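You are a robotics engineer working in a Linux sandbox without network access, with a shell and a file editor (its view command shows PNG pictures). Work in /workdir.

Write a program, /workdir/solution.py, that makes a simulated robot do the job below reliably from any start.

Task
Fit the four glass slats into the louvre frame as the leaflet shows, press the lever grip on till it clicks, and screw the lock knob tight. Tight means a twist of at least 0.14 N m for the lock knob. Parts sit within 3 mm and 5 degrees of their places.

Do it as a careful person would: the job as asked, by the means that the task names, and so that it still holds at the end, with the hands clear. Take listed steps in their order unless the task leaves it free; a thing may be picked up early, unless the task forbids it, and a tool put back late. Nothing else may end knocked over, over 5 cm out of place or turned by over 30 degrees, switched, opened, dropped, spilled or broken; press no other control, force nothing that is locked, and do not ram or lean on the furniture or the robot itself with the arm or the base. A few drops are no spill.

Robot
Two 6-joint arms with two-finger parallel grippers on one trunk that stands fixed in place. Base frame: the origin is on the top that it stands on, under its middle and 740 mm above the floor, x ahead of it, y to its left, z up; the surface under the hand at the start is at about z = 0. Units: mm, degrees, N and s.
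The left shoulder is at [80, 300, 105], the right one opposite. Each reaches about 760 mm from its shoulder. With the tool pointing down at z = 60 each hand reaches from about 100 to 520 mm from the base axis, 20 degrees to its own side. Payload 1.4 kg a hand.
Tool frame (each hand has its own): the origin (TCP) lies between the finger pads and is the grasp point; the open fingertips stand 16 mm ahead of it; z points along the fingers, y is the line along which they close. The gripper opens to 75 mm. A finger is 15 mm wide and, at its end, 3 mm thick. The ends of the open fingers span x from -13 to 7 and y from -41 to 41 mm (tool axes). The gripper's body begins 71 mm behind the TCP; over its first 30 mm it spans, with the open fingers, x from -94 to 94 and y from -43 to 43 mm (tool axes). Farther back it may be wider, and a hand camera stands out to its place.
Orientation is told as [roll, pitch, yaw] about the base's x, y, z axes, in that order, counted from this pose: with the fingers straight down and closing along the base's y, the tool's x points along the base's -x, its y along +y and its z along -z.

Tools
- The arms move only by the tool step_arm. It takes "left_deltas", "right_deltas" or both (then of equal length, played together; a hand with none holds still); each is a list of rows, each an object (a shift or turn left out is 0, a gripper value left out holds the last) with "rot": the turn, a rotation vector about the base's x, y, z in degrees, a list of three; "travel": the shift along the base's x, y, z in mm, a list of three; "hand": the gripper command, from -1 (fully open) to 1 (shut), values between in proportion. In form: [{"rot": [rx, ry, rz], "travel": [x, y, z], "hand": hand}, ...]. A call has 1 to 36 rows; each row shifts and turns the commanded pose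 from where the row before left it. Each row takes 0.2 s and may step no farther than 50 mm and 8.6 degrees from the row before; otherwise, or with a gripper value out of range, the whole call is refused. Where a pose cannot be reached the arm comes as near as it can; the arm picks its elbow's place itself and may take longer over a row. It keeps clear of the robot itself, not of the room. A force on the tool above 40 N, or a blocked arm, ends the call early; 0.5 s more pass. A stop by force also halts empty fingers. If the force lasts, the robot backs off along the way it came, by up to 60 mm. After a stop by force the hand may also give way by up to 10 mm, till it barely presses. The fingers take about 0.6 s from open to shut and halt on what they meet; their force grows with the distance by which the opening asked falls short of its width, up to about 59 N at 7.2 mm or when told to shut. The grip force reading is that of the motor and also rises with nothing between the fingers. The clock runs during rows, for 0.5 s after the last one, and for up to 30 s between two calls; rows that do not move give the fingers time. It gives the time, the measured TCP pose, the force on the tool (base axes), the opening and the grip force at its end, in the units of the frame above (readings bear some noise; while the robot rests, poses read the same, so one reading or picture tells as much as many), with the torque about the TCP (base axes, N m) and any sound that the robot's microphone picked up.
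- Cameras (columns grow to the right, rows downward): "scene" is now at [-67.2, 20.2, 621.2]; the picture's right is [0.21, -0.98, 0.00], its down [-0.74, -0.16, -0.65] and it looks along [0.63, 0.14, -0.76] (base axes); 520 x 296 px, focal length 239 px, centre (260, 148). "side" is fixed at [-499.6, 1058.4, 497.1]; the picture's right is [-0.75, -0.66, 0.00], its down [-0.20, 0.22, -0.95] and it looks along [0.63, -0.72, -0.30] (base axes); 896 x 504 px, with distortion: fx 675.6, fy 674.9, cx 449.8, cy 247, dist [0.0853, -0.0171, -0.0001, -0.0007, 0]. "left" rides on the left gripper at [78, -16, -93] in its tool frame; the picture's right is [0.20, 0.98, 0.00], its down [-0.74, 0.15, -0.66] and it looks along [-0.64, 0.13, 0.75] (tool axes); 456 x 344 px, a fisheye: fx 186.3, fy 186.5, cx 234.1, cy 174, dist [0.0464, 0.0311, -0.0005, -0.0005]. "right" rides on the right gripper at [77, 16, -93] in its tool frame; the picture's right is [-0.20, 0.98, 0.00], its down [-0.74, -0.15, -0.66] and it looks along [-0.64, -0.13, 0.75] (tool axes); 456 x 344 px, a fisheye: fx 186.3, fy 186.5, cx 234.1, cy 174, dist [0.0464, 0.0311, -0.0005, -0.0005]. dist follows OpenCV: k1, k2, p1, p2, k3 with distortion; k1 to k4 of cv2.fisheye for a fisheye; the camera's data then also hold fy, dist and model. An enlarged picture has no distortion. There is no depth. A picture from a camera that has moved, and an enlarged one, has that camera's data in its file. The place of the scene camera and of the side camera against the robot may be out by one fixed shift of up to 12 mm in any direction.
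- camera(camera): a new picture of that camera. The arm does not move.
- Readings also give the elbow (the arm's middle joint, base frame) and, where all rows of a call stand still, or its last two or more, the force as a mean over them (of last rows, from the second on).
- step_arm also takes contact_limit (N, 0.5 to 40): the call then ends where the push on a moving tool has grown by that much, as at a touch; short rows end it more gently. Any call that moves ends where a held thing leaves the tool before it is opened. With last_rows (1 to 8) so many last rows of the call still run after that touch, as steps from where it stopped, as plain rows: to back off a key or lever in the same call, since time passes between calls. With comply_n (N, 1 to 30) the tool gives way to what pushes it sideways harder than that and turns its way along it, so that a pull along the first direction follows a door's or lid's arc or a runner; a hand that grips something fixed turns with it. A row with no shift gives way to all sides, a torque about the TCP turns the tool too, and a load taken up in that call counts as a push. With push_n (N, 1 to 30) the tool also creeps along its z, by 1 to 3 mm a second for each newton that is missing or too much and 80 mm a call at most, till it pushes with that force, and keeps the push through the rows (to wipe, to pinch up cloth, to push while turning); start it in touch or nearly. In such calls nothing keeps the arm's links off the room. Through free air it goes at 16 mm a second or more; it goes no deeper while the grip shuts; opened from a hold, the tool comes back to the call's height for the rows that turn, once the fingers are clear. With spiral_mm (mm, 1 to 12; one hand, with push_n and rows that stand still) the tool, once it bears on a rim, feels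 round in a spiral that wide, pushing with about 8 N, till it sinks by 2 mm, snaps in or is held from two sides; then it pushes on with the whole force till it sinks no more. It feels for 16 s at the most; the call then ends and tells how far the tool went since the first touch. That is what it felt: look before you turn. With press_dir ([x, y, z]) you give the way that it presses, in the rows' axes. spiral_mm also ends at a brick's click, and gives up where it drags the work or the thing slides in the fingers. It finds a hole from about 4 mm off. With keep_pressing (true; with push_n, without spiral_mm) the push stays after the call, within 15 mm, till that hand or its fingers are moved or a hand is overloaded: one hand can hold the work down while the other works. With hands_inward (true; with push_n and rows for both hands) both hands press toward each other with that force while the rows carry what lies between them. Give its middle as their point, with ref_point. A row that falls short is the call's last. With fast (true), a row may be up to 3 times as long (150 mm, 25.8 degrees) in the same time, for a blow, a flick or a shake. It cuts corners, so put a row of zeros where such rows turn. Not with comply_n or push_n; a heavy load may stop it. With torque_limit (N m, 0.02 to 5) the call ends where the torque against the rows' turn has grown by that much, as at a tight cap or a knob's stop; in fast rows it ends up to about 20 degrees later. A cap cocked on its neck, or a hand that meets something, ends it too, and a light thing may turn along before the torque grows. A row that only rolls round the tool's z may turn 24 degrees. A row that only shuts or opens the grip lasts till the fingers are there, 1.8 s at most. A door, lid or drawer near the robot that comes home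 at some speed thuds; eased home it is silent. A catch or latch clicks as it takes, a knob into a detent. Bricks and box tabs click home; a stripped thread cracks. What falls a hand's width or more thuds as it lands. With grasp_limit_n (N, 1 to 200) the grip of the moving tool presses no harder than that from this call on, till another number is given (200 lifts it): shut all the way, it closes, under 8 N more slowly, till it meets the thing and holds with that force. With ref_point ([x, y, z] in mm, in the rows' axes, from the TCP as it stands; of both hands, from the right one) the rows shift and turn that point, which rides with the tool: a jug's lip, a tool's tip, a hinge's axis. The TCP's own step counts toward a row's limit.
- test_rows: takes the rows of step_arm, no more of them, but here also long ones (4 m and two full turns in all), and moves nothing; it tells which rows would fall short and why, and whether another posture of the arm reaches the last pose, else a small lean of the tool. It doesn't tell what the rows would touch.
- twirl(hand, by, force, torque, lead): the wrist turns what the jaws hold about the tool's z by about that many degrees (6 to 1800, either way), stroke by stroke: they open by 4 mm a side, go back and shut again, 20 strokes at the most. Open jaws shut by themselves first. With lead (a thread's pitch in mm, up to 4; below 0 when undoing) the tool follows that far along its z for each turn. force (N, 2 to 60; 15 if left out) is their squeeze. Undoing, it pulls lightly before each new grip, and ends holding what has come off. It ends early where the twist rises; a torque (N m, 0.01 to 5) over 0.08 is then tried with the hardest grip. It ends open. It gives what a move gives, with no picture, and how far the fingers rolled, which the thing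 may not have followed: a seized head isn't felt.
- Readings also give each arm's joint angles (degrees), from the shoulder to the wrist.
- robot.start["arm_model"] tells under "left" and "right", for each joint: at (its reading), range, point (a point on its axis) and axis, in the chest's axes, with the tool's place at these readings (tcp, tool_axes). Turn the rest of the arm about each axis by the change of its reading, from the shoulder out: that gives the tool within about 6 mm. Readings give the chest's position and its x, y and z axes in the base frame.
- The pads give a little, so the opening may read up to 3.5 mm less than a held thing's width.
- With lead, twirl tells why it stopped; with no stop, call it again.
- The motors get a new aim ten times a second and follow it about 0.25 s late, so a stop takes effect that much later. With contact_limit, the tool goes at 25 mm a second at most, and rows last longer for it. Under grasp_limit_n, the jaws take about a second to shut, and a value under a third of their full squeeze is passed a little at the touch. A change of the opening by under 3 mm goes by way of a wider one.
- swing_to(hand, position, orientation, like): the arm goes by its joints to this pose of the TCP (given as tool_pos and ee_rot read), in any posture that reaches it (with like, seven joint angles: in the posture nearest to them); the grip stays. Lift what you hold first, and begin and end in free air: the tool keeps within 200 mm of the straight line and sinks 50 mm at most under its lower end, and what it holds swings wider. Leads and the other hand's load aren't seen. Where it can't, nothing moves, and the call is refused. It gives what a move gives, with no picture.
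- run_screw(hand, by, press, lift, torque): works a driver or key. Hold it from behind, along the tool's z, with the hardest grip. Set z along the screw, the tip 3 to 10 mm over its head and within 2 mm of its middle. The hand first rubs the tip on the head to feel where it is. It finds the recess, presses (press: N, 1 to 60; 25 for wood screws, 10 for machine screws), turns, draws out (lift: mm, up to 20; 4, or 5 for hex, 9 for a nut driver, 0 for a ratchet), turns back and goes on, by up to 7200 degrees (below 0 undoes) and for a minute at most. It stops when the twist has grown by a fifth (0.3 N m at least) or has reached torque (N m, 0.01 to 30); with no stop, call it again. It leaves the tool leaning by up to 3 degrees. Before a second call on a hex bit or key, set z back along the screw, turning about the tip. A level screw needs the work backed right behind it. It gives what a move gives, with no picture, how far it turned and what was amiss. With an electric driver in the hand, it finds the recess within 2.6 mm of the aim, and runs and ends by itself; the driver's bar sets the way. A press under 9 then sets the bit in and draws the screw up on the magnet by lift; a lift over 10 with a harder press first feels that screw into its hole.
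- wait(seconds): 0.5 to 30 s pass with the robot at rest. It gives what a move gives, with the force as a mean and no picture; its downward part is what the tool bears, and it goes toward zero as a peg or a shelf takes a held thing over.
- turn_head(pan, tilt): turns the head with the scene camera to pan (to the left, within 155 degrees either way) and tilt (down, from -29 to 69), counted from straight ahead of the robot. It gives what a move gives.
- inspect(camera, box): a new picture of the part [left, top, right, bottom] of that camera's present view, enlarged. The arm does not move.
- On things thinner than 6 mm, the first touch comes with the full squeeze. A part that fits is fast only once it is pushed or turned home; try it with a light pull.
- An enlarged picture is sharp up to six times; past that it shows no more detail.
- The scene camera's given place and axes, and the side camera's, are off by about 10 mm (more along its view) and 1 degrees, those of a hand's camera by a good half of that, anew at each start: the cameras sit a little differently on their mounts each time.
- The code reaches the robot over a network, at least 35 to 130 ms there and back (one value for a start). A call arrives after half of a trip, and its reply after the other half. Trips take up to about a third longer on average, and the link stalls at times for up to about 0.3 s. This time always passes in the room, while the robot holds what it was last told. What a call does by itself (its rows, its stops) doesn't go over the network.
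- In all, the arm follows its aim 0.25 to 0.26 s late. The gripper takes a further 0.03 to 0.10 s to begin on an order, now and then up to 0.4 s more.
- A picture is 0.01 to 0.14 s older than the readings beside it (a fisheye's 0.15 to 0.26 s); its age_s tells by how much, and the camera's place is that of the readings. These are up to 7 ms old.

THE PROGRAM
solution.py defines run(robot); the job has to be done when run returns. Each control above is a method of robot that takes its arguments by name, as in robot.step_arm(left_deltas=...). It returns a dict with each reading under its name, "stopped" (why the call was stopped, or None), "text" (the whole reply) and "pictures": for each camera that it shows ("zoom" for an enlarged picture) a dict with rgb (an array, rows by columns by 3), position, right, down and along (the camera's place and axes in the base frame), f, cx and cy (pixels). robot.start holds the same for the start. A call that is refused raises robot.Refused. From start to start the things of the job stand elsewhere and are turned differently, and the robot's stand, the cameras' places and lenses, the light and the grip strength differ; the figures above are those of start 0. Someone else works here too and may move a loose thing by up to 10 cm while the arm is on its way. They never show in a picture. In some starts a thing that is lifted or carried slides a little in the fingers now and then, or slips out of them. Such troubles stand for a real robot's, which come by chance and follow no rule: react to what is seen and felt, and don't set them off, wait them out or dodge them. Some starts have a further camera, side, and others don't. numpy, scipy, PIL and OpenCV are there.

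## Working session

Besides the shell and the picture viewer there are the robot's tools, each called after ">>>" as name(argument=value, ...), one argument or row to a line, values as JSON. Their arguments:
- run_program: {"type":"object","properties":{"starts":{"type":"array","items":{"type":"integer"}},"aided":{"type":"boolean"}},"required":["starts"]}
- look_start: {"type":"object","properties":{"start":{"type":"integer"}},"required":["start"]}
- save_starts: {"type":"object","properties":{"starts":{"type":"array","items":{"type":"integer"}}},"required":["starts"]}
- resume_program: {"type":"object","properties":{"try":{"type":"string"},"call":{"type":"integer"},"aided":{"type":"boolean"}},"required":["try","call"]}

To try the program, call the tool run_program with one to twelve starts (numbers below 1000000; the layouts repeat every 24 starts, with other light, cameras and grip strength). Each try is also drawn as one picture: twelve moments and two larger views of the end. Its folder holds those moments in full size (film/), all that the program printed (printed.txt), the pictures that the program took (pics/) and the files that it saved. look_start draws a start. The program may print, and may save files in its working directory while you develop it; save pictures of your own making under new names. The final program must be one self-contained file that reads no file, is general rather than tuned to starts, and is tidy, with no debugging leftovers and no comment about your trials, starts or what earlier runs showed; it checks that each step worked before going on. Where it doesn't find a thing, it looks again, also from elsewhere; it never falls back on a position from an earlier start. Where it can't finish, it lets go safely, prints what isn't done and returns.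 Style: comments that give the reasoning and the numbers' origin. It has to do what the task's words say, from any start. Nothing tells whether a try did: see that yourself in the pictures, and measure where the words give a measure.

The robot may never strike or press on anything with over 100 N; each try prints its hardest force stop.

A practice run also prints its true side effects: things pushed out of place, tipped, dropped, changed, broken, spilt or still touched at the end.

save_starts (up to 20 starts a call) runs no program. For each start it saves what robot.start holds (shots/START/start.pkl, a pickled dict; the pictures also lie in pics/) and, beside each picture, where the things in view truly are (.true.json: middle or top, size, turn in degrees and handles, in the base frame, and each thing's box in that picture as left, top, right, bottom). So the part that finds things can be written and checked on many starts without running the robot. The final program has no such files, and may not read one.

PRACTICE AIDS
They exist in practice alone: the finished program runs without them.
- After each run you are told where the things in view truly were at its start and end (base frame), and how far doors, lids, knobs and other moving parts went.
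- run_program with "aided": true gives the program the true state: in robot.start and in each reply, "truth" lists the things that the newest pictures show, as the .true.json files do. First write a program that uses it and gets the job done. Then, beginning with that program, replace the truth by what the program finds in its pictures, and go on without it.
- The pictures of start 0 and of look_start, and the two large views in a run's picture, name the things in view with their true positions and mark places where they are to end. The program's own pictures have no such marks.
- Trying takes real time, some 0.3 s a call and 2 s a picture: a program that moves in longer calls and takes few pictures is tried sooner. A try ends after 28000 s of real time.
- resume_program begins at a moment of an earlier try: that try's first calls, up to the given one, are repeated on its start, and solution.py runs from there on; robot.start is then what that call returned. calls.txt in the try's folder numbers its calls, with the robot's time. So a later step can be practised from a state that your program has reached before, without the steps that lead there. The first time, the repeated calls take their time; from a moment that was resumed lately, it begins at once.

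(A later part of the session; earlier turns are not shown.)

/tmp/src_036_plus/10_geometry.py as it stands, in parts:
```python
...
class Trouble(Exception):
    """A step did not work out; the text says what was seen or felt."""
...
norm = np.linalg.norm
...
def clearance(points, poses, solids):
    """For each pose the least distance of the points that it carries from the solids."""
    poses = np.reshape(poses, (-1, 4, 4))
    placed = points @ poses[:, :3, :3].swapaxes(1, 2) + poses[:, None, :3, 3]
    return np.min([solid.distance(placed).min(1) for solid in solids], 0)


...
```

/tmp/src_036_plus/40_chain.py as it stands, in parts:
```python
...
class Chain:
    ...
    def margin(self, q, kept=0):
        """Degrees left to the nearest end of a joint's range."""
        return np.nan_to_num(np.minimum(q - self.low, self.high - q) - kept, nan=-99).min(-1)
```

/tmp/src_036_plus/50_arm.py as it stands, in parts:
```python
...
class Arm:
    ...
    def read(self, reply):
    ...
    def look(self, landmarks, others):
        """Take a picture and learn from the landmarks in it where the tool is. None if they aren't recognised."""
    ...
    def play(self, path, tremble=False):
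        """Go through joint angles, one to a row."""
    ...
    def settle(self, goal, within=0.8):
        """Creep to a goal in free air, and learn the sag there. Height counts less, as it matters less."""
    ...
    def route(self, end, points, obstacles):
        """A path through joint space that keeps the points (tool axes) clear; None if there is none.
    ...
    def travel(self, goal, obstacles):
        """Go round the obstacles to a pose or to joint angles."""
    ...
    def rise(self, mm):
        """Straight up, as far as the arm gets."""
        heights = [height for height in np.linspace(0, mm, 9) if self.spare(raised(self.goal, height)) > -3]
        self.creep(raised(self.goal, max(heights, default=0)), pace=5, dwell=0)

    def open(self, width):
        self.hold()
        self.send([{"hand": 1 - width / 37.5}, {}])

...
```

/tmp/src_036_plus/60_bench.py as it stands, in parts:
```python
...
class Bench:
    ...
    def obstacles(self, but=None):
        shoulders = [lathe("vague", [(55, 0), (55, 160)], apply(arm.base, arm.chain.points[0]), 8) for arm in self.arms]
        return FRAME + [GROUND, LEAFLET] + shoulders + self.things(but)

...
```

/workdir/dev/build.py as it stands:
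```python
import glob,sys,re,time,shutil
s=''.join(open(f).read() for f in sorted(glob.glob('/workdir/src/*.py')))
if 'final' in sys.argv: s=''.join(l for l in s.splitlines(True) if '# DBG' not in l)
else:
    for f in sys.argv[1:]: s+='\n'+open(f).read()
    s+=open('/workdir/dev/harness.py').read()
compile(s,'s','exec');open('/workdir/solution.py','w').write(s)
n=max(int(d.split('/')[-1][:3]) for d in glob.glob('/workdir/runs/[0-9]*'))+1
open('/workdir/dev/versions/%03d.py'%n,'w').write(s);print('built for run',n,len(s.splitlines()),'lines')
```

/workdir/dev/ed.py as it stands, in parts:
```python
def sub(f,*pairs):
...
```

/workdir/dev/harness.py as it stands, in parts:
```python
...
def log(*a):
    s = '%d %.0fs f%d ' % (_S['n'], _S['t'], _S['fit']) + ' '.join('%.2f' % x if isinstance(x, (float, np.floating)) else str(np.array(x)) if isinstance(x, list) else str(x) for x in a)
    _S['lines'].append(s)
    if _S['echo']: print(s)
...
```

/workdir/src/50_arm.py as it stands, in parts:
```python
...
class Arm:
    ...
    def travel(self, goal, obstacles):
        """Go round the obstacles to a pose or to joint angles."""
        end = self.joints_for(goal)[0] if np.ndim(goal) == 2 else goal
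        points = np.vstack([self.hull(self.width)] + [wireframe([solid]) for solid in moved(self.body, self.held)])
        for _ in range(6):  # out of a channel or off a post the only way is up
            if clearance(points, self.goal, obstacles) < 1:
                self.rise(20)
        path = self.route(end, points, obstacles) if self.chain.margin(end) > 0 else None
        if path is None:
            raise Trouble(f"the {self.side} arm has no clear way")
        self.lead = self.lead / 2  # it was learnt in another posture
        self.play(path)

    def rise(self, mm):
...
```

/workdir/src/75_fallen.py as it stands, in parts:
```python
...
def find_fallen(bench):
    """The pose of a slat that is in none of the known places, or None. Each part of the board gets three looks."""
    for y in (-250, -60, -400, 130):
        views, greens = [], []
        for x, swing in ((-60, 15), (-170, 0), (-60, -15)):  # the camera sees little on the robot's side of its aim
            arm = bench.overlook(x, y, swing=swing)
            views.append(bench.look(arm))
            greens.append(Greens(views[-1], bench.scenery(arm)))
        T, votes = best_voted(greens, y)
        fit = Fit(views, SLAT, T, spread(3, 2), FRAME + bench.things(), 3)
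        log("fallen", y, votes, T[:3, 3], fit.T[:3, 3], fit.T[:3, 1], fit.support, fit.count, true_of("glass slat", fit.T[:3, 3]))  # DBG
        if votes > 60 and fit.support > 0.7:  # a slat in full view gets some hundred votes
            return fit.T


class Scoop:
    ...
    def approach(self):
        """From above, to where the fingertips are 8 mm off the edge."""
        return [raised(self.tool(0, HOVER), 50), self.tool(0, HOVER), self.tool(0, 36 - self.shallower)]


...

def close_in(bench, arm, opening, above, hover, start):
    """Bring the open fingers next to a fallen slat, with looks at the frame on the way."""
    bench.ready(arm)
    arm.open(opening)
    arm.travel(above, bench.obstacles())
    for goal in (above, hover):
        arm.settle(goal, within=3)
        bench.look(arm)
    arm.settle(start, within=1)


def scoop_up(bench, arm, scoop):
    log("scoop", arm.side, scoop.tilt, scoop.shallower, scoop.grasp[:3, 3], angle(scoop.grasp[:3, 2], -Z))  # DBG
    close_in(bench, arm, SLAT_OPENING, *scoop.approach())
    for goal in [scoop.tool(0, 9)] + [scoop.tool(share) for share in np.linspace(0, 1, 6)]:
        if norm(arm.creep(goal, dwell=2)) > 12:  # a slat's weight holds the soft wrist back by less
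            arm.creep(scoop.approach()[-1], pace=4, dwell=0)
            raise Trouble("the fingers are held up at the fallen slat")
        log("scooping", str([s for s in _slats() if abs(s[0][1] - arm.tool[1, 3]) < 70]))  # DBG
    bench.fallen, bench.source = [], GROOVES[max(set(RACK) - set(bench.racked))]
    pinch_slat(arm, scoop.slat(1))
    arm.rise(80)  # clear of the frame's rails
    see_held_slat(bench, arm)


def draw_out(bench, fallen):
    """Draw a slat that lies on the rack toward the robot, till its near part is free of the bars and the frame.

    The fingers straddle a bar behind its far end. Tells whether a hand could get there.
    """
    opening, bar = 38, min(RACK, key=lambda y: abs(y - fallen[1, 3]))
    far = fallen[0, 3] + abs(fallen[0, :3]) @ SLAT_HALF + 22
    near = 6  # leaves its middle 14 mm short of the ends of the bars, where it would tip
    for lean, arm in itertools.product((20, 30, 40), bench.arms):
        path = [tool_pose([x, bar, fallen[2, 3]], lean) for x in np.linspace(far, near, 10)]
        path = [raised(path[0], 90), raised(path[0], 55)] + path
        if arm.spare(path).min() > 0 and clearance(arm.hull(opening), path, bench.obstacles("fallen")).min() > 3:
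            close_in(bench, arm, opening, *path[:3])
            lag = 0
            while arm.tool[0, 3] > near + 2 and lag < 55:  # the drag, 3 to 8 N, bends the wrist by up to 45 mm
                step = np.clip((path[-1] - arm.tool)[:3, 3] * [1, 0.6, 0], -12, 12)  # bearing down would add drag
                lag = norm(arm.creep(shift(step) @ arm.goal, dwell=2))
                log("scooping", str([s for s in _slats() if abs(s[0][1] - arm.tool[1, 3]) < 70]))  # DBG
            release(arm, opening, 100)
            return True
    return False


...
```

```bash
cd /workdir && cat > /tmp/e.py <<'EOF'
import sys; sys.path.insert(0,'dev')
from ed import sub
sub('50',
('''        for _ in range(6):  # out of a channel or off a post the only way is up
            if clearance(points, self.goal, obstacles) < 1:
                self.rise(20)
        path = self.route(end, points, obstacles) if self.chain.margin(end) > 0 else None
        if path is None:
            raise Trouble(f"the {self.side} arm has no clear way")
        self.lead = self.lead / 2  # it was learnt in another posture
        self.play(path)
''','''        for room in (1, 22):
            for _ in range(6):  # out of a channel, off a post or from between things the only way is up
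                if clearance(points, self.goal, obstacles) < room:
                    self.rise(20)
            path = self.route(end, points, obstacles) if self.chain.margin(end) > 0 else None
            if path is not None:
                self.lead = self.lead / 2  # it was learnt in another posture
                return self.play(path)
        raise Trouble(f"the {self.side} arm has no clear way")
'''))
sub('75',
('''def close_in(bench, arm, opening, above, hover, start):
    """Bring the open fingers next to a fallen slat, with looks at the frame on the way."""''',
'''def close_in(bench, arm, opening, approach):
    """Bring the open fingers next to a fallen slat by way of three poses, with a look at the frame from each."""'''),
('''    arm.travel(above, bench.obstacles())
    for goal in (above, hover):
        arm.settle(goal, within=3)
        bench.look(arm)
    arm.settle(start, within=1)
''','''    arm.travel(approach[0], bench.obstacles())
    for goal, within in zip(approach, (3, 3, 1)):
        arm.settle(goal, within)
        if norm((arm.tool - goal)[:3, 3]) > 8:  # more than the sag in free air
            raise Trouble("the hand is held up on its way to the fallen slat")
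        bench.look(arm)
'''),
('''*scoop.approach())''','''scoop.approach())'''),
('''*path[:3])''','''path[:3])'''),
('''    for y in (-250, -60, -400, 130):
''','''    best, found = 0.7, None
    for y in (-250, -60, -400, 130):
'''),
('''        if votes > 60 and fit.support > 0.7:  # a slat in full view gets some hundred votes
            return fit.T
''','''        if votes > 60 and fit.support > best:  # a slat in full view gets some hundred votes
            best, found = fit.support, fit.T
        if best > 0.82:
            break
    return found
'''))
s=open('src/75_fallen.py').read()
s=''.join(l for l in s.splitlines(True) if 'log("scooping"' not in l)
open('src/75_fallen.py','w').write(s)
EOF
python3 /tmp/e.py && cat src/80_finding.py src/82_fetching.py | grep -v '# DBG'
```

```text
# ---------------------------------------------------------------- finding grip and knob

def floor_under(point):
    on_board = BOARD_X[0] < point[0] < BOARD_X[1] and BOARD_Y[0] < point[1] < BOARD_Y[1]
    return BOARD_TOP if on_board else 0.0


def in_own_axes(T, cover):
    """A covariance of steps along and about the frame axes, as one for nudge()."""
    R = np.kron(np.eye(2), T[:3, :3])
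    return R.T @ cover @ R


def stands_out(part, view, scenery, step):
    """At every step-th pixel: how much it looks like the part (about 1) and not like wood (0).

    Also gives how far off the wood is there; NaN where something else is in the way.
    """
    grid = np.mgrid[0:view.size[1]:step, 0:view.size[0]:step][::-1].transpose(1, 2, 0)
    index, distance = first_hit(scenery, view.at[:3, 3], view.rays(grid.reshape(-1, 2)) @ view.at[:3, :3].T)
    material = np.array([solid.material for solid in scenery] + ["room"])[index].reshape(grid.shape[:2])
    colours = np.log(cv2.GaussianBlur(view.rgb, (0, 0), 0.4 * step)[::step, ::step] + 10)
    contrast = np.full_like(colours, np.nan)
    for wood in ("board", "table"):
        there = (material == wood) & view.shows(grid)
        if there.any():
            contrast[there] = colours[there] - np.median(colours[there], 0)
    r, g, b = np.moveaxis(contrast, -1, 0)
    # The grip is darker and greyer than wood, whose shadows are darker but redder.
    # Brass has far less blue than wood, or else it glares.
    likeness = (b - 2 * r) / 1.2 if part is GRIP else (g - b + np.maximum(g, 0)) / 0.6
    return np.clip(likeness, 0, 1.1), distance.reshape(grid.shape[:2]) + 0 * r


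def spots_like(part, view, scenery):
    """Points where the wide picture shows a patch of about the part's colour and size, the likeliest first."""
    likeness, distance = stands_out(part, view, scenery, 2)
    count, labels, _, middles = cv2.connectedComponentsWithStats((likeness > 0.65).astype(np.uint8))
    spots = []
    for label in range(1, count):
        patch = labels == label
        far = np.median(distance[patch])
        size = patch.sum() * (2 * far / view.f[0]) ** 2 / (4 * part.radius * part.half)
        if 0.12 < size < 5:
            ray = view.at[:3, :3] @ view.rays(2 * middles[label])
            point = view.at[:3, 3] + ray * (far + 12 / ray[2])  # its middle is about 12 mm over the wood
            spots.append((likeness[patch].mean() - 0.15 * abs(np.log(size)), point))
    return [point for _, point in sorted(spots, key=lambda spot: -spot[0])[:3]]


def resting_guesses(part, view, scenery, near):
    """Poses at rest whose shadow picture covers the part's patch in a close-up, the best first."""
    step = 2
    likeness = stands_out(part, view, scenery, step)[0]
    # Wood in the hand's shadow lessens the contrast, so it is scaled to the strongest 2 % of the picture.
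    strongest = max(np.percentile(np.nan_to_num(likeness), 98), 0.55)
    likeness = np.nan_to_num(likeness / strongest - 0.54).astype(np.float32)
    eye, guesses = view.at[:3, 3], []
    for tilt, floor in itertools.product(part.tilts, (0.0, BOARD_TOP)):
        for heading in range(0, 360, 10) if tilt % 180 else (0,):
            R = rot(Z * heading) @ rot(Y * tilt)
            drop = floor + part.height(R) - eye[2]
            T = pose(R, eye + (near - eye) * drop / (near - eye)[2])
            outlines = [view.pixels(apply(T, corners)) / step for corners in part.corners]
            corner = np.vstack(outlines).min(0).round() - 1
            size = np.minimum(np.vstack(outlines).max(0) - corner + 3, len(likeness)).astype(int)
            shadow = np.zeros(size[::-1], np.float32)
            for outline in outlines:
                cv2.fillConvexPoly(shadow, cv2.convexHull(((outline - corner) * 16).astype(np.int32)), 1, shift=4)
            _, cover, _, place = cv2.minMaxLoc(cv2.matchTemplate(likeness, shadow, cv2.TM_CCORR))
            ray = view.at[:3, :3] @ view.rays(view.pixels(T[:3, 3]) + step * (place - corner))
            T = pose(R, eye + ray * drop / ray[2])
            if cover > 0.12 * shadow.sum() and floor_under(T[:3, 3]) == floor:
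                guesses.append((cover, (tilt, floor), T))
    guesses.sort(key=lambda guess: -guess[0])
    distinct = []
    for cover, kind, T in guesses:
        if cover > 0.7 * guesses[0][0] and all(k != kind or angle(T[:3, 2], U[:3, 2]) > 120 for k, U in distinct):
            distinct.append((kind, T))
    return [T for _, T in distinct]


def see_resting(part, view, scenery, near):
    """The part's pose from a close-up, or None."""
    fits = []
    for guess in resting_guesses(part, view, scenery, near):
        # Standing it is plumb. Lying it has any heading, and it may lean on the board's edge.
        turns = (0.5, 0.5, 0.1) if abs(guess[2, 2]) > 0.99 else (6, 6, 6) if part is KNOB else (2, 2, 5)
        prior = in_own_axes(guess, spread((1.5, 1.5, 0.4), turns))
        fits.append(Fit([view], part.looks, guess, prior, scenery, 3))
    fits = [fit for fit in fits if fit.support > 0.62 and fit.count > 25]
    if not fits:
        return None
    T = max(fits, key=lambda fit: fit.count * (3 - 2 / fit.support)).T  # a miss weighs as two matches
    tilt = angle(T[:3, 2], Z)
    if not 10 < tilt < 170:
        return pose(rot(Y * 180 * (tilt > 90)), T[:3, 3])
    return pose(rot(Z * heading_of(T[:3, 2])) @ rot(Y * tilt), T[:3, 3])


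def look_for(bench, arm, part, view):
    """Update the part's pose: from a close-up where it was last seen, or else where the wide view suggests."""
    scenery = bench.scenery(arm, part)
    last = [bench.loose.pop(part)[:3, 3]] if part in bench.loose else []
    for point in last + spots_like(part, view, scenery):
        T = see_resting(part, arm.close_up(point, 42), scenery, point)
        if T is not None:
            bench.loose[part] = T
            return True
    return False


def survey(bench, wanted):
    """Look over the bench till that part is found: first beside the frame, where such parts are laid out."""
    stations = [(-20, 380, -10), (-20, 250, -32), (20, 290, 12), (-120, 450, -25), (0, 100, -15), (-200, 420, -32),
                (0, -80, -15), (-170, 0, -32), (0, -280, -15), (-170, -280, -32), (0, -450, -15)]
    for x, y, shoulder in stations:
        arm = bench.overlook(x, y, shoulder)
        view = bench.look(arm)
        for part in (GRIP, KNOB):
            if part not in bench.fitted and part not in bench.loose:
                look_for(bench, arm, part, view)
        # The other part may be in the hand's way, so it is sought too, but only close by.
        other = KNOB if wanted is GRIP else GRIP
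        if wanted in bench.loose and (other in {**bench.loose, **bench.fitted} or (x, y, shoulder) in stations[2:]):
            return
    raise Trouble(f"the {wanted.name} is not in sight")


# ---------------------------------------------------------------- fetching grip and knob

PINCH = shift(Z * 10)  # where a part's axis crosses the pads, in tool axes: 6 mm from their tips
# How the tool may lean against the part's axis at the post. The arm doesn't get high enough for the
# grip without some lean; the knob is turned about the tool's own axis.
WORKING_LEANS = {GRIP: (20, 30, 10, 45, 55, 60), KNOB: (0,)}
GRASP_HEIGHT = 3  # the middle of the knob's lobes, and near the grip's centre of gravity
# Held near its top, a part can be set down with more lean; the other heights serve in tight places.
SHIFTING_HEIGHTS = {GRIP: (11, 0, 17, -14), KNOB: (3, 6, 9, -1)}


def opening_for(part, at=np.eye(4), grasp=np.eye(4)):
    """Less for a part that lies: it can't topple, and the fingers have little choice of sides."""
    return part.span(grasp[:3, 1]) + (16 if abs(at[2, 2]) > 0.9 else 9)


def grasps_round(lean, height=GRASP_HEIGHT):
    """Tool poses in a part's axes, from all headings."""
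    return np.array([tool_pose(Z * height, lean, yaw) @ inv(PINCH) for yaw in range(0, 360, 10)])


def grasps_by_the_ends():
    return np.array([turn(Z * yaw) @ turn(X * side) @ inv(PINCH) for yaw in range(0, 360, 10) for side in (90, -90)])


def easiest(arm, opening, poses, rise, obstacles):
    """The index of the tool pose that leaves most room, there and that much higher; None if none does."""
    level = np.flatnonzero((abs(poses[:, 2, 1]) < 0.2) & (poses[:, 2, 2] < -0.3))  # the fingers close about level
    if not len(level):
        return None
    poses = np.array([poses[level], raised(poses[level], rise)])
    q = arm.joints_for(poses).reshape(2, -1, 6)
    spare = arm.leeway(q).min(0)
    usable = np.flatnonzero(spare > 0)
    if not len(usable):
        return None
    hull, poses = arm.hull(opening), poses[:, usable]
    floor = ("board", "table") if floor_under(apply(poses[0, 0], PINCH[:3, 3])) else ("table",)
    # The fingers may brush the floor and come close to the board's edge; the rest of the hand keeps away.
    room = np.min([clearance(hull, poses, [s for s in obstacles if s.material not in ("board", "table")]) - 4,
                   clearance(hull, poses, [s for s in obstacles if s.material not in floor]) - 1,
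                   clearance(hull[hull[:, 2] < -20], poses, obstacles) - 8], 0).reshape(2, -1).min(0)
    strain = abs(q[0, usable, 4] - 90) / 10 + abs(q[0, usable, 5]) / 20
    comfort = np.where(room > 0, np.minimum(room, 12) + np.minimum(spare[usable], 8) - strain, -np.inf)
    return level[usable[comfort.argmax()]] if room.max() > 0 else None


def plan_grasp(bench, arm, part, T, grasps, rise=HOVER):
    """The best of the grasps for the part at T, lifted so that the fingertips clear the floor; or None."""
    poses = T @ grasps
    lowest = (poses[:, 2, :3] @ np.transpose(FINGER_ENDS)).min(1) + poses[:, 2, 3]
    poses[:, 2, 3] += np.clip(floor_under(T[:3, 3]) + 2.5 - lowest, 0, 5)
    posts = FRAME[-4:]  # a part's own post is inside it
    obstacles = [solid for solid in bench.obstacles(part) if solid not in posts]
    index = easiest(arm, opening_for(part, T, grasps[0]), poses, rise, obstacles)
    return None if index is None else inv(T) @ poses[index]


def plan_post(bench, arm, part, lean):
    """The grasp from the best heading at the post."""
    return plan_grasp(bench, arm, part, part.seat, grasps_round(lean), rise=part.post_length + 12)


def plan_rest(bench, arm, part, grasp, tilt):
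    """A free place on the table to set the part down at that tilt, for a better grasp; or None."""
    shoulder = apply(arm.base, arm.chain.points[0])[:2]
    # Beside the board, the frame stays in the camera's view. The arm is at its best 280 mm out.
    spots = [np.array([x, BOARD_Y[1] + gap]) for x in range(-130, 111, 30) for gap in (50, 90)]
    spots = [s for s in spots if all(norm(s - T[:2, 3]) > 80 for p, T in bench.loose.items() if p is not part)]
    spots.sort(key=lambda s: abs(norm(s - shoulder) - 280) + s[1])
    R, spin = rot(Y * tilt), turn(-Z * heading_of(grasp[:3, 2]))  # it is tilted so that the hand leans less
    for spot in spots[:5]:
        rests = np.array([pose(rot(Z * yaw) @ R, [*spot, part.height(R)]) for yaw in range(0, 360, 10)])
        if tilt > 20:  # it has to be turned further, so the next grasp should gain 30 degrees
            either = grasps_round(tilt - 30)[0], turn(Z * 180) @ grasps_round(30 - tilt)[0]
            rests = rests[np.any([arm.spare(raised(rests @ after, HOVER)) > 0 for after in either], 0)]
        index = easiest(arm, opening_for(part), rests @ spin @ grasp, HOVER, bench.obstacles(part))
        if index is not None:
            return rests[index] @ spin


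def plan_part(bench, part):
    """The arm, the grasp, and the pose to set the part down in; that is None if it can go to its post."""
    T = bench.loose[part]
    for arm, lean in itertools.product(bench.arms, WORKING_LEANS[part]):
        grasp = plan_grasp(bench, arm, part, T, grasps_round(lean))
        if grasp is not None and plan_post(bench, arm, part, lean) is not None:
            return arm, grasp, None
    # It lies, or stands in a tight place, and has to be shifted first. Along a wall only its ends are free.
    leans = sorted(range(-175, 181, 5), key=abs)
    families = [{lean: grasps_round(lean, height) for lean in leans} for height in SHIFTING_HEIGHTS[part]]
    for family in families + [{90: grasps_by_the_ends()}]:
        plans = [(arm, lean, plan_grasp(bench, arm, part, T, family[lean])) for arm in bench.arms for lean in family]
        # Let go at up to 12 degrees, a part rights itself: the grip topples only at 25, the knob at 35.
        # A knob that is upside down has to go by its side, onto which it falls from under 120 degrees.
        for tilt, (arm, lean, grasp) in itertools.product(sorted(part.tilts + (6, 12, 100, 110)), plans):
            if grasp is not None and abs(abs(lean) - tilt) <= 60:
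                rest = plan_rest(bench, arm, part, grasp, tilt)
                if rest is not None:
                    return arm, grasp, rest
    raise Trouble(f"no hand gets at the {part.name}")


def see_near(bench, arm, part, guess, covers):
    """The pose of a part that is about at the guess, or None. covers: ever wider priors, in tool axes."""
    view, scenery = arm.close_up(guess[:3, 3], 34), bench.scenery(arm, part)
    best, found = 0.62, None
    for cover in covers:
        fit = Fit([view], part.looks, guess, in_own_axes(inv(arm.tool) @ guess, cover), scenery, 3)
        if fit.support > best and fit.count > 20:
            best, found = fit.support + 0.04, fit.T  # a later, wilder try has to be clearly better
        if best > 0.88:
            break
    # Its spin about its own axis does not show, so it keeps that of the guess.
    return None if found is None else pose(rot(least_turn(guess[:3, 2], found[:3, 2])) @ guess[:3, :3], found[:3, 3])


def see_held_part(bench, arm, part):
    """Look at the frame and at the part in the fingers, and note how it is held."""
    if abs(arm.width - part.span(arm.held[1, :3])) > 4:
        raise Trouble(f"the fingers do not hold the {part.name} as planned")
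    bench.look(arm)
    T = see_near(bench, arm, part, arm.tool @ arm.held,
                 [spread((slide, 0.4, slide), (1, swing, 1)) for slide, swing in ((1, 2), (4, 8), (7, 20))])
    if T is None:
        raise Trouble(f"the {part.name} is not seen in the fingers")
    arm.held = inv(arm.tool) @ T


def reach_for(bench, part):
    """Bring the open fingers round the part, following it if it has moved. Gives the plan."""
    for _ in range(6):
        if part not in bench.loose:
            survey(bench, part)
        planned, (arm, grasp, rest) = bench.loose[part], plan_part(bench, part)
        bench.ready(arm)
        arm.open(opening_for(part, planned))
        arm.travel(raised(planned @ grasp, HOVER), bench.obstacles())
        arm.settle(raised(planned @ grasp, HOVER), within=2)
        # This is the last look: lower down, the frame or the hand's shadow may hide the part.
        if look_for(bench, arm, part, bench.look(arm)):
            T = bench.loose[part]
            if norm(T[:3, 3] - planned[:3, 3]) < 9 and angle(T[:3, 2], planned[:3, 2]) < 12:
                arm.creep(raised(T @ grasp, HOVER - 10), pace=4, dwell=2)
                arm.settle(T @ grasp, within=1.2)
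                return arm, grasp, rest
    raise Trouble(f"the fingers don't get round the {part.name}")


def set_down(bench, arm, part, rest):
    arm.travel(raised(rest, HOVER) @ inv(arm.held), bench.obstacles())
    arm.settle(raised(rest, 12) @ inv(arm.held), within=1.5)
    with contextlib.suppress(Trouble):  # it can be set down unseen too
        see_held_part(bench, arm, part)
    arm.creep(raised(rest, -1) @ inv(arm.held))
    release(arm, arm.width + 17, 30)
    bench.loose[part] = rest
    look_for(bench, arm, part, bench.look(arm))


def fetch(bench, part):
    """Get the part into a grasp in which it can go on its post; gives the arm."""
    for _ in range(5):
        arm, grasp, rest = reach_for(bench, part)
        arm.shut()
        bench.source = bench.loose.pop(part)
        middle = apply(inv(arm.tool), bench.source[:3, 3])
        arm.hold(part.body, pose(grasp[:3, :3].T, middle * [1, 0, 1]))  # the pads square it and centre it
        arm.rise(HOVER)
        see_held_part(bench, arm, part)
        if rest is None:
            return arm
        set_down(bench, arm, part, rest)
    raise Trouble(f"the {part.name} can't be stood upright")


def line_up(bench, arm, part):
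    """Hold the part 4 mm over its post. Gives its seat as turned to suit the arm."""
    lean = angle(arm.held[:3, 2], -Z)
    grasp = plan_post(bench, arm, part, min(WORKING_LEANS[part], key=lambda planned: abs(planned - lean)))
    if grasp is None:
        raise Trouble(f"the hand does not get the {part.name} to its post in this grasp")
    spin = rotvec((grasp @ arm.held)[:3, :3])
    seat = part.seat @ turn(Z * np.copysign(norm(spin), spin[2]))
    arm.travel(raised(seat, part.post_length + 14) @ inv(arm.held), bench.obstacles())
    for height in (10, 4, 4, 4, 4):
        above = raised(seat, part.post_length + height)
        arm.settle(above @ inv(arm.held), within=0.6 if height == 4 else 3)
        see_held_part(bench, arm, part)
        off = apply(inv(above) @ arm.tool @ arm.held, -Z * part.half)
        if height == 4 and norm(off[:2]) < 0.8:
            break
    return seat
```

```bash
cd /workdir && cat src/84_fastening.py | grep -v '# DBG'; python3 dev/build.py final; awk 'length>120{print FILENAME": "FNR": "length}' solution.py; python3 -m pyflakes solution.py 2>&1 | head; diff <(cat dev/final_030.py) solution.py | grep -v '^>' | head -60
```

```text
# ---------------------------------------------------------------- fastening grip and knob

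THREAD, PITCH = 6.0, 1.0  # the knob slides down to 6 mm over its seat; from there an M6 thread takes it
# The twist is read with up to 0.23 N m of the wrist's friction in it, so 0.4 makes sure of the 0.14 asked for.
TIGHT = 0.4
SNUG = 0.19  # while the knob runs freely, the twist reads 0.12 N m at most
LIGHT_GRIP = 24  # N; the pads then slip at about 0.35 N m, before the thread comes to harm


def put_on(bench, part, depth):
    """Fetch the part and slide it down its post till it is that far over its seat. Gives the arm, still holding it."""
    arm = fetch(bench, part)
    arm.heard = ""
    for _ in range(5):
        seat = line_up(bench, arm, part)
        for height in np.linspace(part.post_length - 4, depth - 1, int(part.post_length / 6)):
            if arm.creep(raised(seat, height) @ inv(arm.held), dwell=3)[2] > 4.5:
                break
        ease_down(arm, 3)
        see_held_part(bench, arm, part)
        mouth = apply(arm.tool @ arm.held, -Z * part.half) - apply(seat, -Z * part.half)
        if mouth[2] < (depth + part.post_length) / 2 + 0.5 and norm(mouth[:2]) < 3:
            bench.fitted[part] = moved(part.body, seat)
            arm.hold()
            return arm
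        arm.creep(raised(seat, part.post_length + 8) @ inv(arm.held), pace=4, dwell=0)
    raise Trouble(f"the {part.name} does not slide onto its post")


def see_on_post(bench, arm, part, height):
    """The part's offset from its seat; it is expected about that far over it."""
    bench.look(arm)
    bench.fitted.pop(part, None)
    T = see_near(bench, arm, part, raised(part.seat, height), [spread((0.7, 0.7, 2), 0.7), spread((2, 2, 6), 3)])
    if T is None or norm(T[:2, 3] - part.seat[:2, 3]) > 3:
        raise Trouble(f"the {part.name} is not seen on its post")
    bench.fitted[part] = moved(part.body, T)
    return T[:3, 3] - part.seat[:3, 3]


def grasp_on_post(bench, part, height):
    """Take a fresh hold of a part that is on its post; gives the arm."""
    for arm, lean in itertools.product(bench.arms, WORKING_LEANS[part]):
        grasp = plan_post(bench, arm, part, lean)
        if grasp is not None:
            bench.ready(arm)
            arm.open(opening_for(part))
            arm.travel(raised(part.seat @ grasp, part.post_length + 14), bench.obstacles())
            arm.settle(arm.goal, within=2)
            arm.settle(shift(see_on_post(bench, arm, part, height)) @ part.seat @ grasp, within=1)
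            arm.shut()
            return arm
    raise Trouble(f"no hand gets at the {part.name} on its post")


def fit_grip(bench):
    arm = grasp_on_post(bench, GRIP, 3) if GRIP in bench.fitted else put_on(bench, GRIP, 5)
    for force in (4, 8, 12, 18, 25):
        arm.bear(force=-Z * force)
        clicked = "snap" in arm.heard or "click" in arm.heard
        if clicked and force > 4:
            break
    release(arm, opening_for(GRIP), 30)
    if norm(see_on_post(bench, arm, GRIP, 0)) > (3 if clicked else 1.8):
        raise Trouble("the lever grip is not down on its pin")


def stroke_range(bench, arm):
    """The headings between which the hand can go round the knob: half a turn if there is room."""
    middle = arm.facing(STUD_FOOT) * arm.chain.axes[0, 2] + rotvec(arm.base[:3, :3])[2]
    yaws = middle + np.arange(-90, 91, 5)
    poses = np.array([round_knob(np.zeros(3), yaw) for yaw in yaws])
    free = (arm.spare(poses) > 0) & (clearance(arm.hull(opening_for(KNOB)), poses, bench.obstacles(KNOB)) > 2)
    runs = [run[free[run]] for run in np.split(np.arange(len(yaws)), np.flatnonzero(~free))]
    longest = max(runs, key=len)
    if len(longest) < 7:
        raise Trouble("the hand has no room to turn the lock knob")
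    return yaws[longest[-1]], yaws[longest[0]]


def round_knob(offset, yaw):
    """The tool's pose when it holds the knob at that offset from its seat."""
    return shift(offset) @ KNOB.seat @ tool_pose(Z * GRASP_HEIGHT, 0, yaw) @ inv(PINCH)


def swing(arm, offset, start, end, dwell=0):
    yaws = np.r_[np.linspace(start, end, int(abs(end - start) / 5.7) + 2)[1:], [end] * dwell]
    arm.play(arm.joints_for([round_knob(offset, yaw) for yaw in yaws]), tremble=True)


def stroke(arm, offset, first, last):
    """Turn the knob clockwise with a light grip. Gives the heading reached, and whether the knob resists."""
    arm.shut(LIGHT_GRIP)
    # Near its seat the twist is read every 17 degrees: turned much past the stop, the fingers slip off.
    yaws = np.linspace(first, last, int((first - last) / (17 if offset[2] < 2.6 else 91)) + 2)
    for start, end in zip(yaws, yaws[1:]):
        width = arm.width
        swing(arm, offset, start, end)
        if arm.moment[2] > SNUG or arm.width > width + 0.8:  # slipping pads ride up on its corners
            return end, True
    return last, False


def tighten(arm):
    """Twist ever harder with the full grip; tells whether the knob came to hold the twist."""
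    arm.shut()
    held = 0
    for torque in np.linspace(0.5, 1.2, 15):  # about half of it arrives: pads and gears give
        arm.bear(torque=-Z * torque)
        held += arm.moment[2] > TIGHT
        if held == 2 or arm.moment[2] > 1.4 * TIGHT:
            return True
    return False


def fit_knob(bench):
    arm = grasp_on_post(bench, KNOB, THREAD / 2) if KNOB in bench.fitted else put_on(bench, KNOB, THREAD)
    first, last = stroke_range(bench, arm)
    middle, offset = (first + last) / 2, Z * THREAD / 2
    yaw = middle + rotvec(arm.goal[:3, :3] @ round_knob(offset, middle)[:3, :3].T)[2]
    release(arm, opening_for(KNOB), 0)
    snug = False
    for count in range(int(2 * THREAD / PITCH * 360 / (first - last))):
        if count % 3 == 0 or snug:
            offset = see_on_post(bench, arm, KNOB, offset[2])
        swing(arm, offset, yaw, middle if snug else first, dwell=2)
        if snug:
            arm.settle(round_knob(offset, middle))
            if tighten(arm):
                break
            yaw, snug = middle + rotvec(arm.tool[:3, :3] @ round_knob(offset, middle)[:3, :3].T)[2], False
            arm.bear()
        else:
            offset = offset - Z * min(PITCH * (first - last) / 360, offset[2])
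            yaw, snug = stroke(arm, offset, first, last)
        arm.open(opening_for(KNOB))
    else:
        raise Trouble("the lock knob does not come tight")
    release(arm, opening_for(KNOB), 26)
    if norm(see_on_post(bench, arm, KNOB, offset[2])) > 2.8:
        raise Trouble("the lock knob is tight but not down on its seat")


built for run 58 1965 lines
python3.13: No module named pyflakes
194a195
895,902c896,904
<         for _ in range(6):  # out of a channel or off a post the only way is up
<             if clearance(points, self.goal, obstacles) < 1:
<                 self.rise(20)
<         path = self.route(end, points, obstacles) if self.chain.margin(end) > 0 else None
<         if path is None:
<             raise Trouble(f"the {self.side} arm has no clear way")
<         self.lead = self.lead / 2  # it was learnt in another posture
<         self.play(path)
---
927a930
930a934,943
932c945
<         """Everything but the frame itself and one part or slat (named by the y of its groove or slot)."""
---
933a947
968c982,983
<         body = FRAME + [SLAT[0].moved(T) for T in self.racked.values()]
---
973c988
<             for guess in frame_guesses(view):
---
1005a1021,1033
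1020,1023c1048
< 
< 
< def seat_of(slot):
<     return shift([0, slot, CHANNEL_FLOOR + SLAT_HALF[2]])
---
1030a1056,1060
1034,1035c1064
<     The grasp lies just so far off the middle that the camera sees the slat's near end. More lean
<     brings the wrist nearer, and is used to keep the elbow bent: a stretched arm is less exact.
---
1046c1075
<         costs = abs(x + 16 + 0.5 * lean) + 0.7 * abs(lean - 25) + 0.04 * stretch ** 2 + 0.5 * cramp ** 2 - 0.4 * bite
---
1104a1134,1142
1122,1125c1160
<     arm.shut()
<     if not 1 < arm.width < 8:
<         raise Trouble("the fingers have not shut on the slat")
<     arm.hold(SLAT, inv(arm.tool) @ slat, SLAT_WEIGHT)
---
1137a1173,1181
1160c1204,1205
<         arm.creep(raised(target, depth + 12) @ inv(arm.held), pace=4, dwell=0)
---
1176a1222,1227
1180c1231
<         groove, seat = max(bench.racked), seat_of(slot)
---
1188,1189c1239
<     bench.racked = dict(GROOVES)  # the next try looks into every groove again
<     raise Trouble("no slat is seen in the rack")
---
1193c1243,1245
<     seat = seat_of(slot)
---
```

```bash
cd /workdir && python3 - <<'EOF'
import ast,re,builtins
s=open('solution.py').read(); t=ast.parse(s)
defs=set()
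for n in ast.walk(t):
    if isinstance(n,(ast.FunctionDef,ast.ClassDef)): defs.add(n.name)
    if isinstance(n,ast.Name) and isinstance(n.ctx,ast.Store): defs.add(n.id)
    if isinstance(n,ast.arg): defs.add(n.arg)
    if isinstance(n,ast.alias): defs.add(n.asname or n.name)
    if isinstance(n,ast.ExceptHandler) and n.name: defs.add(n.name)
    if isinstance(n,ast.Attribute) and isinstance(n.ctx,ast.Store): defs.add(n.attr)
print('once:',[d for d in defs if len(re.findall(r'\b'+d+r'\b',s))<2])
print('undefined:',{n.id for n in ast.walk(t) if isinstance(n,ast.Name) and n.id not in defs and not hasattr(builtins,n.id)})
print(re.findall(r'.*(?:DBG|truth|open\(\"|log\(\").*',s))
EOF
cp solution.py dev/final_058.py
```

```text
once: []
undefined: set()
['        """How far the points lie outside; less than the truth beside edges."""']
```

>>> run_program(
  starts=[229,230,231,232,233,235,236,237,238,239,240,241],
)

```text
start 229: the program ran to its end; ended at 910 s after 370 calls; force stops 0; side effects: none; picture: runs/058_start229/film.png
truly, at the start (base frame, mm): glass slat middle [365.0, -110.0, 62.0], turned -90.0 degrees; glass slat middle [365.0, -153.0, 62.0], turned -90.0 degrees; glass slat middle [365.0, -196.0, 62.0], turned -90.0 degrees; glass slat middle [365.0, -239.0, 62.0], turned -90.0 degrees; lever grip middle [375.0, 431.0, 32.0], turned 16.0 degrees; lock knob middle [427.0, 468.0, 9.0], turned 74.0 degrees; louvre frame middle [365.0, 140.0, 68.0], turned -90.0 degrees; louvre work board middle [385.0, 90.0, 17.0], turned -90.0 degrees
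truly, at the end (base frame, mm): glass slat middle [365.0, 274.0, 72.0], turned -90.0 degrees; glass slat middle [367.0, 185.0, 72.0], turned -90.0 degrees; glass slat middle [366.0, 95.0, 72.0], turned -90.0 degrees; glass slat middle [367.0, 6.0, 72.0], turned -90.0 degrees; lever grip middle [264.0, 140.0, 120.0], turned -35.0 degrees; lock knob middle [252.0, 51.0, 94.0], turned -77.0 degrees
Trouble: the fingers do not hold the lever grip as planned
The louvre is assembled.

start 230: the program ran to its end; ended at 910 s after 347 calls; force stops 0; side effects: none; picture: runs/058_start230/film.png
truly, at the start (base frame, mm): glass slat middle [365.0, -160.0, 62.0], turned -90.0 degrees; glass slat middle [365.0, -203.0, 62.0], turned -90.0 degrees; glass slat middle [365.0, -246.0, 62.0], turned -90.0 degrees; glass slat middle [365.0, -289.0, 62.0], turned -90.0 degrees; lever grip middle [325.0, 325.0, 32.0], turned -33.0 degrees; lock knob middle [428.0, 444.0, 9.0], turned -34.0 degrees; louvre frame middle [365.0, 90.0, 68.0], turned -90.0 degrees; louvre work board middle [385.0, 40.0, 17.0], turned -90.0 degrees; louvre leaflet middle [676.0, 38.0, 133.0], turned -90.0 degrees; stove work board middle [425.0, -340.0, -239.0], turned 0.0 degrees; heat shield middle [630.0, -260.0, -204.0], turned 0.0 degrees; canoe work board middle [425.0, 40.0, -189.0], turned 0.0 degrees
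truly, at the end (base frame, mm): glass slat middle [364.0, 223.0, 72.0], turned -90.0 degrees; glass slat middle [366.0, 135.0, 72.0], turned -90.0 degrees; glass slat middle [364.0, 45.0, 72.0], turned -90.0 degrees; glass slat middle [366.0, -43.0, 72.0], turned -90.0 degrees; lever grip middle [264.0, 90.0, 120.0], turned -59.0 degrees; lock knob middle [252.0, 2.0, 94.0], turned 156.0 degrees
The louvre is assembled.

start 231: the program ran to its end; ended at 877 s after 357 calls; force stops 0; side effects: none; picture: runs/058_start231/film.png
truly, at the start (base frame, mm): glass slat middle [365.0, -60.0, 62.0], turned -90.0 degrees; glass slat middle [365.0, -103.0, 62.0], turned -90.0 degrees; glass slat middle [365.0, -146.0, 62.0], turned -90.0 degrees; glass slat middle [365.0, -189.0, 62.0], turned -90.0 degrees; lever grip middle [333.0, 445.0, 32.0], turned -125.0 degrees; lock knob middle [399.0, 548.0, 9.0], turned 23.0 degrees; louvre frame middle [365.0, 190.0, 68.0], turned -90.0 degrees; tambi press work board middle [425.0, 520.0, -235.0], turned 0.0 degrees; louvre work board middle [385.0, 140.0, 17.0], turned -90.0 degrees
truly, at the end (base frame, mm): glass slat middle [365.0, 324.0, 72.0], turned -90.0 degrees; glass slat middle [365.0, 234.0, 72.0], turned -90.0 degrees; glass slat middle [365.0, 145.0, 72.0], turned -90.0 degrees; glass slat middle [365.0, 57.0, 72.0], turned -90.0 degrees; lever grip middle [264.0, 190.0, 120.0], turned -145.0 degrees; lock knob middle [252.0, 101.0, 94.0], turned -177.0 degrees; louvre frame middle [365.0, 190.0, 68.0], turned -90.0 degrees
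The louvre is assembled.

start 232: the program ran to its end; ended at 890 s after 359 calls; force stops 0; side effects: none; picture: runs/058_start232/film.png
truly, at the start (base frame, mm): glass slat middle [365.0, -60.0, 62.0], turned -90.0 degrees; glass slat middle [365.0, -103.0, 62.0], turned -90.0 degrees; glass slat middle [365.0, -146.0, 62.0], turned -90.0 degrees; glass slat middle [365.0, -189.0, 62.0], turned -90.0 degrees; lever grip middle [311.0, 522.0, 10.0], turned 2.0 degrees; lock knob middle [418.0, 544.0, 9.0], turned -7.0 degrees; louvre frame middle [365.0, 190.0, 68.0], turned -90.0 degrees; tambi press work board middle [425.0, 520.0, -235.0], turned 0.0 degrees; louvre work board middle [385.0, 140.0, 17.0], turned -90.0 degrees
truly, at the end (base frame, mm): glass slat middle [366.0, 323.0, 72.0], turned -90.0 degrees; glass slat middle [364.0, 235.0, 72.0], turned -90.0 degrees; glass slat middle [364.0, 145.0, 72.0], turned -90.0 degrees; glass slat middle [366.0, 56.0, 72.0], turned -90.0 degrees; lever grip middle [264.0, 190.0, 120.0], turned -94.0 degrees; lock knob middle [252.0, 101.0, 94.0], turned -7.0 degrees; louvre frame middle [365.0, 190.0, 68.0], turned -90.0 degrees
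The louvre is assembled.

start 233: the program ran to its end; ended at 889 s after 361 calls; force stops 0; side effects: none; picture: runs/058_start233/film.png
truly, at the start (base frame, mm): glass slat middle [315.0, -110.0, 62.0], turned -90.0 degrees; glass slat middle [315.0, -153.0, 62.0], turned -90.0 degrees; glass slat middle [315.0, -196.0, 62.0], turned -90.0 degrees; glass slat middle [315.0, -239.0, 62.0], turned -90.0 degrees; lever grip middle [295.0, 413.0, 32.0], turned 117.0 degrees; lock knob middle [419.0, 444.0, 21.0], turned -139.0 degrees; louvre frame middle [315.0, 140.0, 68.0], turned -90.0 degrees; louvre work board middle [335.0, 90.0, 17.0], turned -90.0 degrees; louvre leaflet middle [627.0, 62.0, 133.0], turned -92.0 degrees; stove work board middle [375.0, -290.0, -239.0], turned 0.0 degrees; stove post middle [690.0, -295.0, -186.0], turned 0.0 degrees
truly, at the end (base frame, mm): glass slat middle [314.0, 273.0, 72.0], turned -90.0 degrees; glass slat middle [314.0, 184.0, 72.0], turned -90.0 degrees; glass slat middle [315.0, 95.0, 72.0], turned -90.0 degrees; glass slat middle [316.0, 6.0, 72.0], turned -90.0 degrees; lever grip middle [214.0, 140.0, 120.0], turned 57.0 degrees; lock knob middle [202.0, 51.0, 94.0], turned 141.0 degrees; louvre frame middle [315.0, 140.0, 68.0], turned -90.0 degrees
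The louvre is assembled.

start 235: the program ran to its end; ended at 927 s after 381 calls; force stops 0; side effects: none; picture: runs/058_start235/film.png
truly, at the start (base frame, mm): glass slat middle [365.0, -110.0, 62.0], turned -90.0 degrees; glass slat middle [365.0, -153.0, 62.0], turned -90.0 degrees; glass slat middle [365.0, -196.0, 62.0], turned -90.0 degrees; glass slat middle [365.0, -239.0, 62.0], turned -90.0 degrees; lever grip middle [268.0, 362.0, 32.0], turned 103.0 degrees; lock knob middle [243.0, 439.0, 21.0], turned -162.0 degrees; louvre frame middle [365.0, 140.0, 68.0], turned -90.0 degrees; louvre work board middle [385.0, 90.0, 17.0], turned -90.0 degrees; louvre leaflet middle [673.0, 89.0, 133.0], turned -89.0 degrees
truly, at the end (base frame, mm): glass slat middle [364.0, 274.0, 72.0], turned -90.0 degrees; glass slat middle [364.0, 185.0, 72.0], turned -90.0 degrees; glass slat middle [365.0, 95.0, 72.0], turned -90.0 degrees; glass slat middle [367.0, 7.0, 72.0], turned -90.0 degrees; lever grip middle [264.0, 140.0, 120.0], turned -16.0 degrees; lock knob middle [252.0, 51.0, 94.0], turned 98.0 degrees
The louvre is assembled.

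start 236: the program ran to its end; ended at 828 s after 338 calls; force stops 0; side effects: none; picture: runs/058_start236/film.png
truly, at the start (base frame, mm): glass slat middle [365.0, -60.0, 62.0], turned -90.0 degrees; glass slat middle [365.0, -103.0, 62.0], turned -90.0 degrees; glass slat middle [365.0, -146.0, 62.0], turned -90.0 degrees; glass slat middle [365.0, -189.0, 62.0], turned -90.0 degrees; lever grip middle [308.0, 446.0, 32.0], turned 10.0 degrees; lock knob middle [433.0, 520.0, 9.0], turned 179.0 degrees; louvre frame middle [365.0, 190.0, 68.0], turned -90.0 degrees; tambi press work board middle [425.0, 520.0, -235.0], turned 0.0 degrees; louvre work board middle [385.0, 140.0, 17.0], turned -90.0 degrees
truly, at the end (base frame, mm): glass slat middle [364.0, 324.0, 72.0], turned -90.0 degrees; glass slat middle [364.0, 235.0, 72.0], turned -90.0 degrees; glass slat middle [364.0, 146.0, 72.0], turned -90.0 degrees; glass slat middle [366.0, 56.0, 72.0], turned -90.0 degrees; lever grip middle [264.0, 190.0, 120.0], turned -10.0 degrees; lock knob middle [252.0, 101.0, 94.0], turned 28.0 degrees; louvre frame middle [365.0, 190.0, 68.0], turned -90.0 degrees
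The louvre is assembled.

start 237: the program ran to its end; ended at 889 s after 368 calls; force stops 0; side effects: none; picture: runs/058_start237/film.png
truly, at the start (base frame, mm): glass slat middle [365.0, -60.0, 62.0], turned -90.0 degrees; glass slat middle [365.0, -103.0, 62.0], turned -90.0 degrees; glass slat middle [365.0, -146.0, 62.0], turned -90.0 degrees; glass slat middle [365.0, -189.0, 62.0], turned -90.0 degrees; lever grip middle [259.0, 412.0, 32.0], turned -108.0 degrees; lock knob middle [388.0, 523.0, 9.0], turned -123.0 degrees; louvre frame middle [365.0, 190.0, 68.0], turned -90.0 degrees; louvre work board middle [385.0, 140.0, 17.0], turned -90.0 degrees
truly, at the end (base frame, mm): glass slat middle [367.0, 323.0, 72.0], turned -90.0 degrees; glass slat middle [366.0, 235.0, 72.0], turned -90.0 degrees; glass slat middle [364.0, 145.0, 72.0], turned -90.0 degrees; glass slat middle [365.0, 57.0, 72.0], turned -90.0 degrees; lever grip middle [264.0, 190.0, 120.0], turned 142.0 degrees; lock knob middle [252.0, 101.0, 94.0], turned 96.0 degrees; louvre frame middle [365.0, 190.0, 68.0], turned -90.0 degrees
The louvre is assembled.

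start 238: the program ran to its end; ended at 867 s after 347 calls; force stops 0; side effects: none; picture: runs/058_start238/film.png
truly, at the start (base frame, mm): glass slat middle [365.0, -10.0, 62.0], turned -90.0 degrees; glass slat middle [365.0, -53.0, 62.0], turned -90.0 degrees; glass slat middle [365.0, -96.0, 62.0], turned -90.0 degrees; glass slat middle [365.0, -139.0, 62.0], turned -90.0 degrees; lever grip middle [253.0, 529.0, 32.0], turned -167.0 degrees; lock knob middle [379.0, 580.0, 9.0], turned -156.0 degrees; louvre frame middle [365.0, 240.0, 68.0], turned -90.0 degrees; louvre work board middle [385.0, 190.0, 17.0], turned -90.0 degrees; louvre leaflet middle [670.0, 167.0, 133.0], turned -90.0 degrees; stove work board middle [425.0, -190.0, -239.0], turned 0.0 degrees; canoe work board middle [425.0, 190.0, -189.0], turned 0.0 degrees; press stand middle [425.0, 560.0, -215.0], turned 0.0 degrees; pot support middle [180.0, -140.0, -231.0], turned 0.0 degrees
truly, at the end (base frame, mm): glass slat middle [367.0, 374.0, 72.0], turned -90.0 degrees; glass slat middle [366.0, 285.0, 72.0], turned -90.0 degrees; glass slat middle [365.0, 196.0, 72.0], turned -90.0 degrees; glass slat middle [367.0, 107.0, 72.0], turned -90.0 degrees; lever grip middle [264.0, 240.0, 120.0], turned 132.0 degrees; lock knob middle [252.0, 151.0, 94.0], turned 34.0 degrees; louvre frame middle [365.0, 240.0, 68.0], turned -90.0 degrees; press barrel middle [275.0, 600.0, -200.0], turned 0.0 degrees; louvre work board middle [385.0, 190.0, 17.0], turned -90.0 degrees; press lid middle [165.0, 610.0, -229.0], turned 0.0 degrees
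The louvre is assembled.

start 239: the program ran to its end; ended at 1167 s after 492 calls; force stops 0; side effects: none; picture: runs/058_start239/film.png
truly, at the start (base frame, mm): glass slat middle [365.0, -60.0, 62.0], turned -90.0 degrees; glass slat middle [365.0, -103.0, 62.0], turned -90.0 degrees; glass slat middle [365.0, -146.0, 62.0], turned -90.0 degrees; glass slat middle [365.0, -189.0, 62.0], turned -90.0 degrees; lever grip middle [380.0, 512.0, 20.0], turned -112.0 degrees; lock knob middle [363.0, 426.0, 21.0], turned -152.0 degrees; louvre frame middle [365.0, 190.0, 68.0], turned -90.0 degrees; louvre work board middle [385.0, 140.0, 17.0], turned -90.0 degrees; louvre leaflet middle [679.0, 160.0, 133.0], turned -89.0 degrees
truly, at the end (base frame, mm): glass slat middle [364.0, 324.0, 72.0], turned -90.0 degrees; glass slat middle [364.0, 235.0, 72.0], turned -90.0 degrees; glass slat middle [364.0, 145.0, 72.0], turned -90.0 degrees; glass slat middle [365.0, 56.0, 72.0], turned -90.0 degrees; lever grip middle [264.0, 190.0, 120.0], turned -172.0 degrees; lock knob middle [252.0, 101.0, 94.0], turned -122.0 degrees; louvre frame middle [365.0, 190.0, 68.0], turned -90.0 degrees
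Trouble: the fingers do not hold the lock knob as planned
Trouble: the lock knob can't be stood upright
The louvre is assembled.

start 240: the program ran to its end; ended at 931 s after 366 calls; force stops 0; side effects: none; picture: runs/058_start240/film.png
truly, at the start (base frame, mm): glass slat middle [365.0, -60.0, 62.0], turned -90.0 degrees; glass slat middle [365.0, -103.0, 62.0], turned -90.0 degrees; glass slat middle [365.0, -146.0, 62.0], turned -90.0 degrees; glass slat middle [365.0, -189.0, 62.0], turned -90.0 degrees; lever grip middle [250.0, 520.0, 10.0], turned 179.0 degrees; lock knob middle [318.0, 512.0, 13.0], turned -46.0 degrees; louvre frame middle [365.0, 190.0, 68.0], turned -90.0 degrees; louvre work board middle [385.0, 140.0, 17.0], turned -90.0 degrees; louvre leaflet middle [679.0, 128.0, 133.0], turned -92.0 degrees
truly, at the end (base frame, mm): glass slat middle [366.0, 324.0, 72.0], turned -90.0 degrees; glass slat middle [363.0, 235.0, 72.0], turned -90.0 degrees; glass slat middle [366.0, 145.0, 72.0], turned -90.0 degrees; glass slat middle [366.0, 56.0, 72.0], turned -90.0 degrees; lever grip middle [264.0, 190.0, 120.0], turned 53.0 degrees; lock knob middle [252.0, 101.0, 94.0], turned 163.0 degrees; louvre frame middle [365.0, 190.0, 68.0], turned -90.0 degrees
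The louvre is assembled.

start 241: the program ran to its end; ended at 870 s after 351 calls; force stops 0; side effects: none; picture: runs/058_start241/film.png
truly, at the start (base frame, mm): glass slat middle [365.0, -60.0, 62.0], turned -90.0 degrees; glass slat middle [365.0, -103.0, 62.0], turned -90.0 degrees; glass slat middle [365.0, -146.0, 62.0], turned -90.0 degrees; glass slat middle [365.0, -189.0, 62.0], turned -90.0 degrees; lever grip middle [381.0, 444.0, 32.0], turned -115.0 degrees; lock knob middle [437.0, 516.0, 13.0], turned -179.0 degrees; louvre frame middle [365.0, 190.0, 68.0], turned -90.0 degrees; louvre work board middle [385.0, 140.0, 17.0], turned -90.0 degrees
truly, at the end (base frame, mm): glass slat middle [365.0, 323.0, 72.0], turned -90.0 degrees; glass slat middle [364.0, 234.0, 72.0], turned -90.0 degrees; glass slat middle [365.0, 145.0, 72.0], turned -90.0 degrees; glass slat middle [367.0, 56.0, 72.0], turned -90.0 degrees; lever grip middle [264.0, 190.0, 120.0], turned -134.0 degrees; lock knob middle [252.0, 101.0, 94.0], turned 35.0 degrees; louvre frame middle [365.0, 190.0, 68.0], turned -90.0 degrees
The louvre is assembled.
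```

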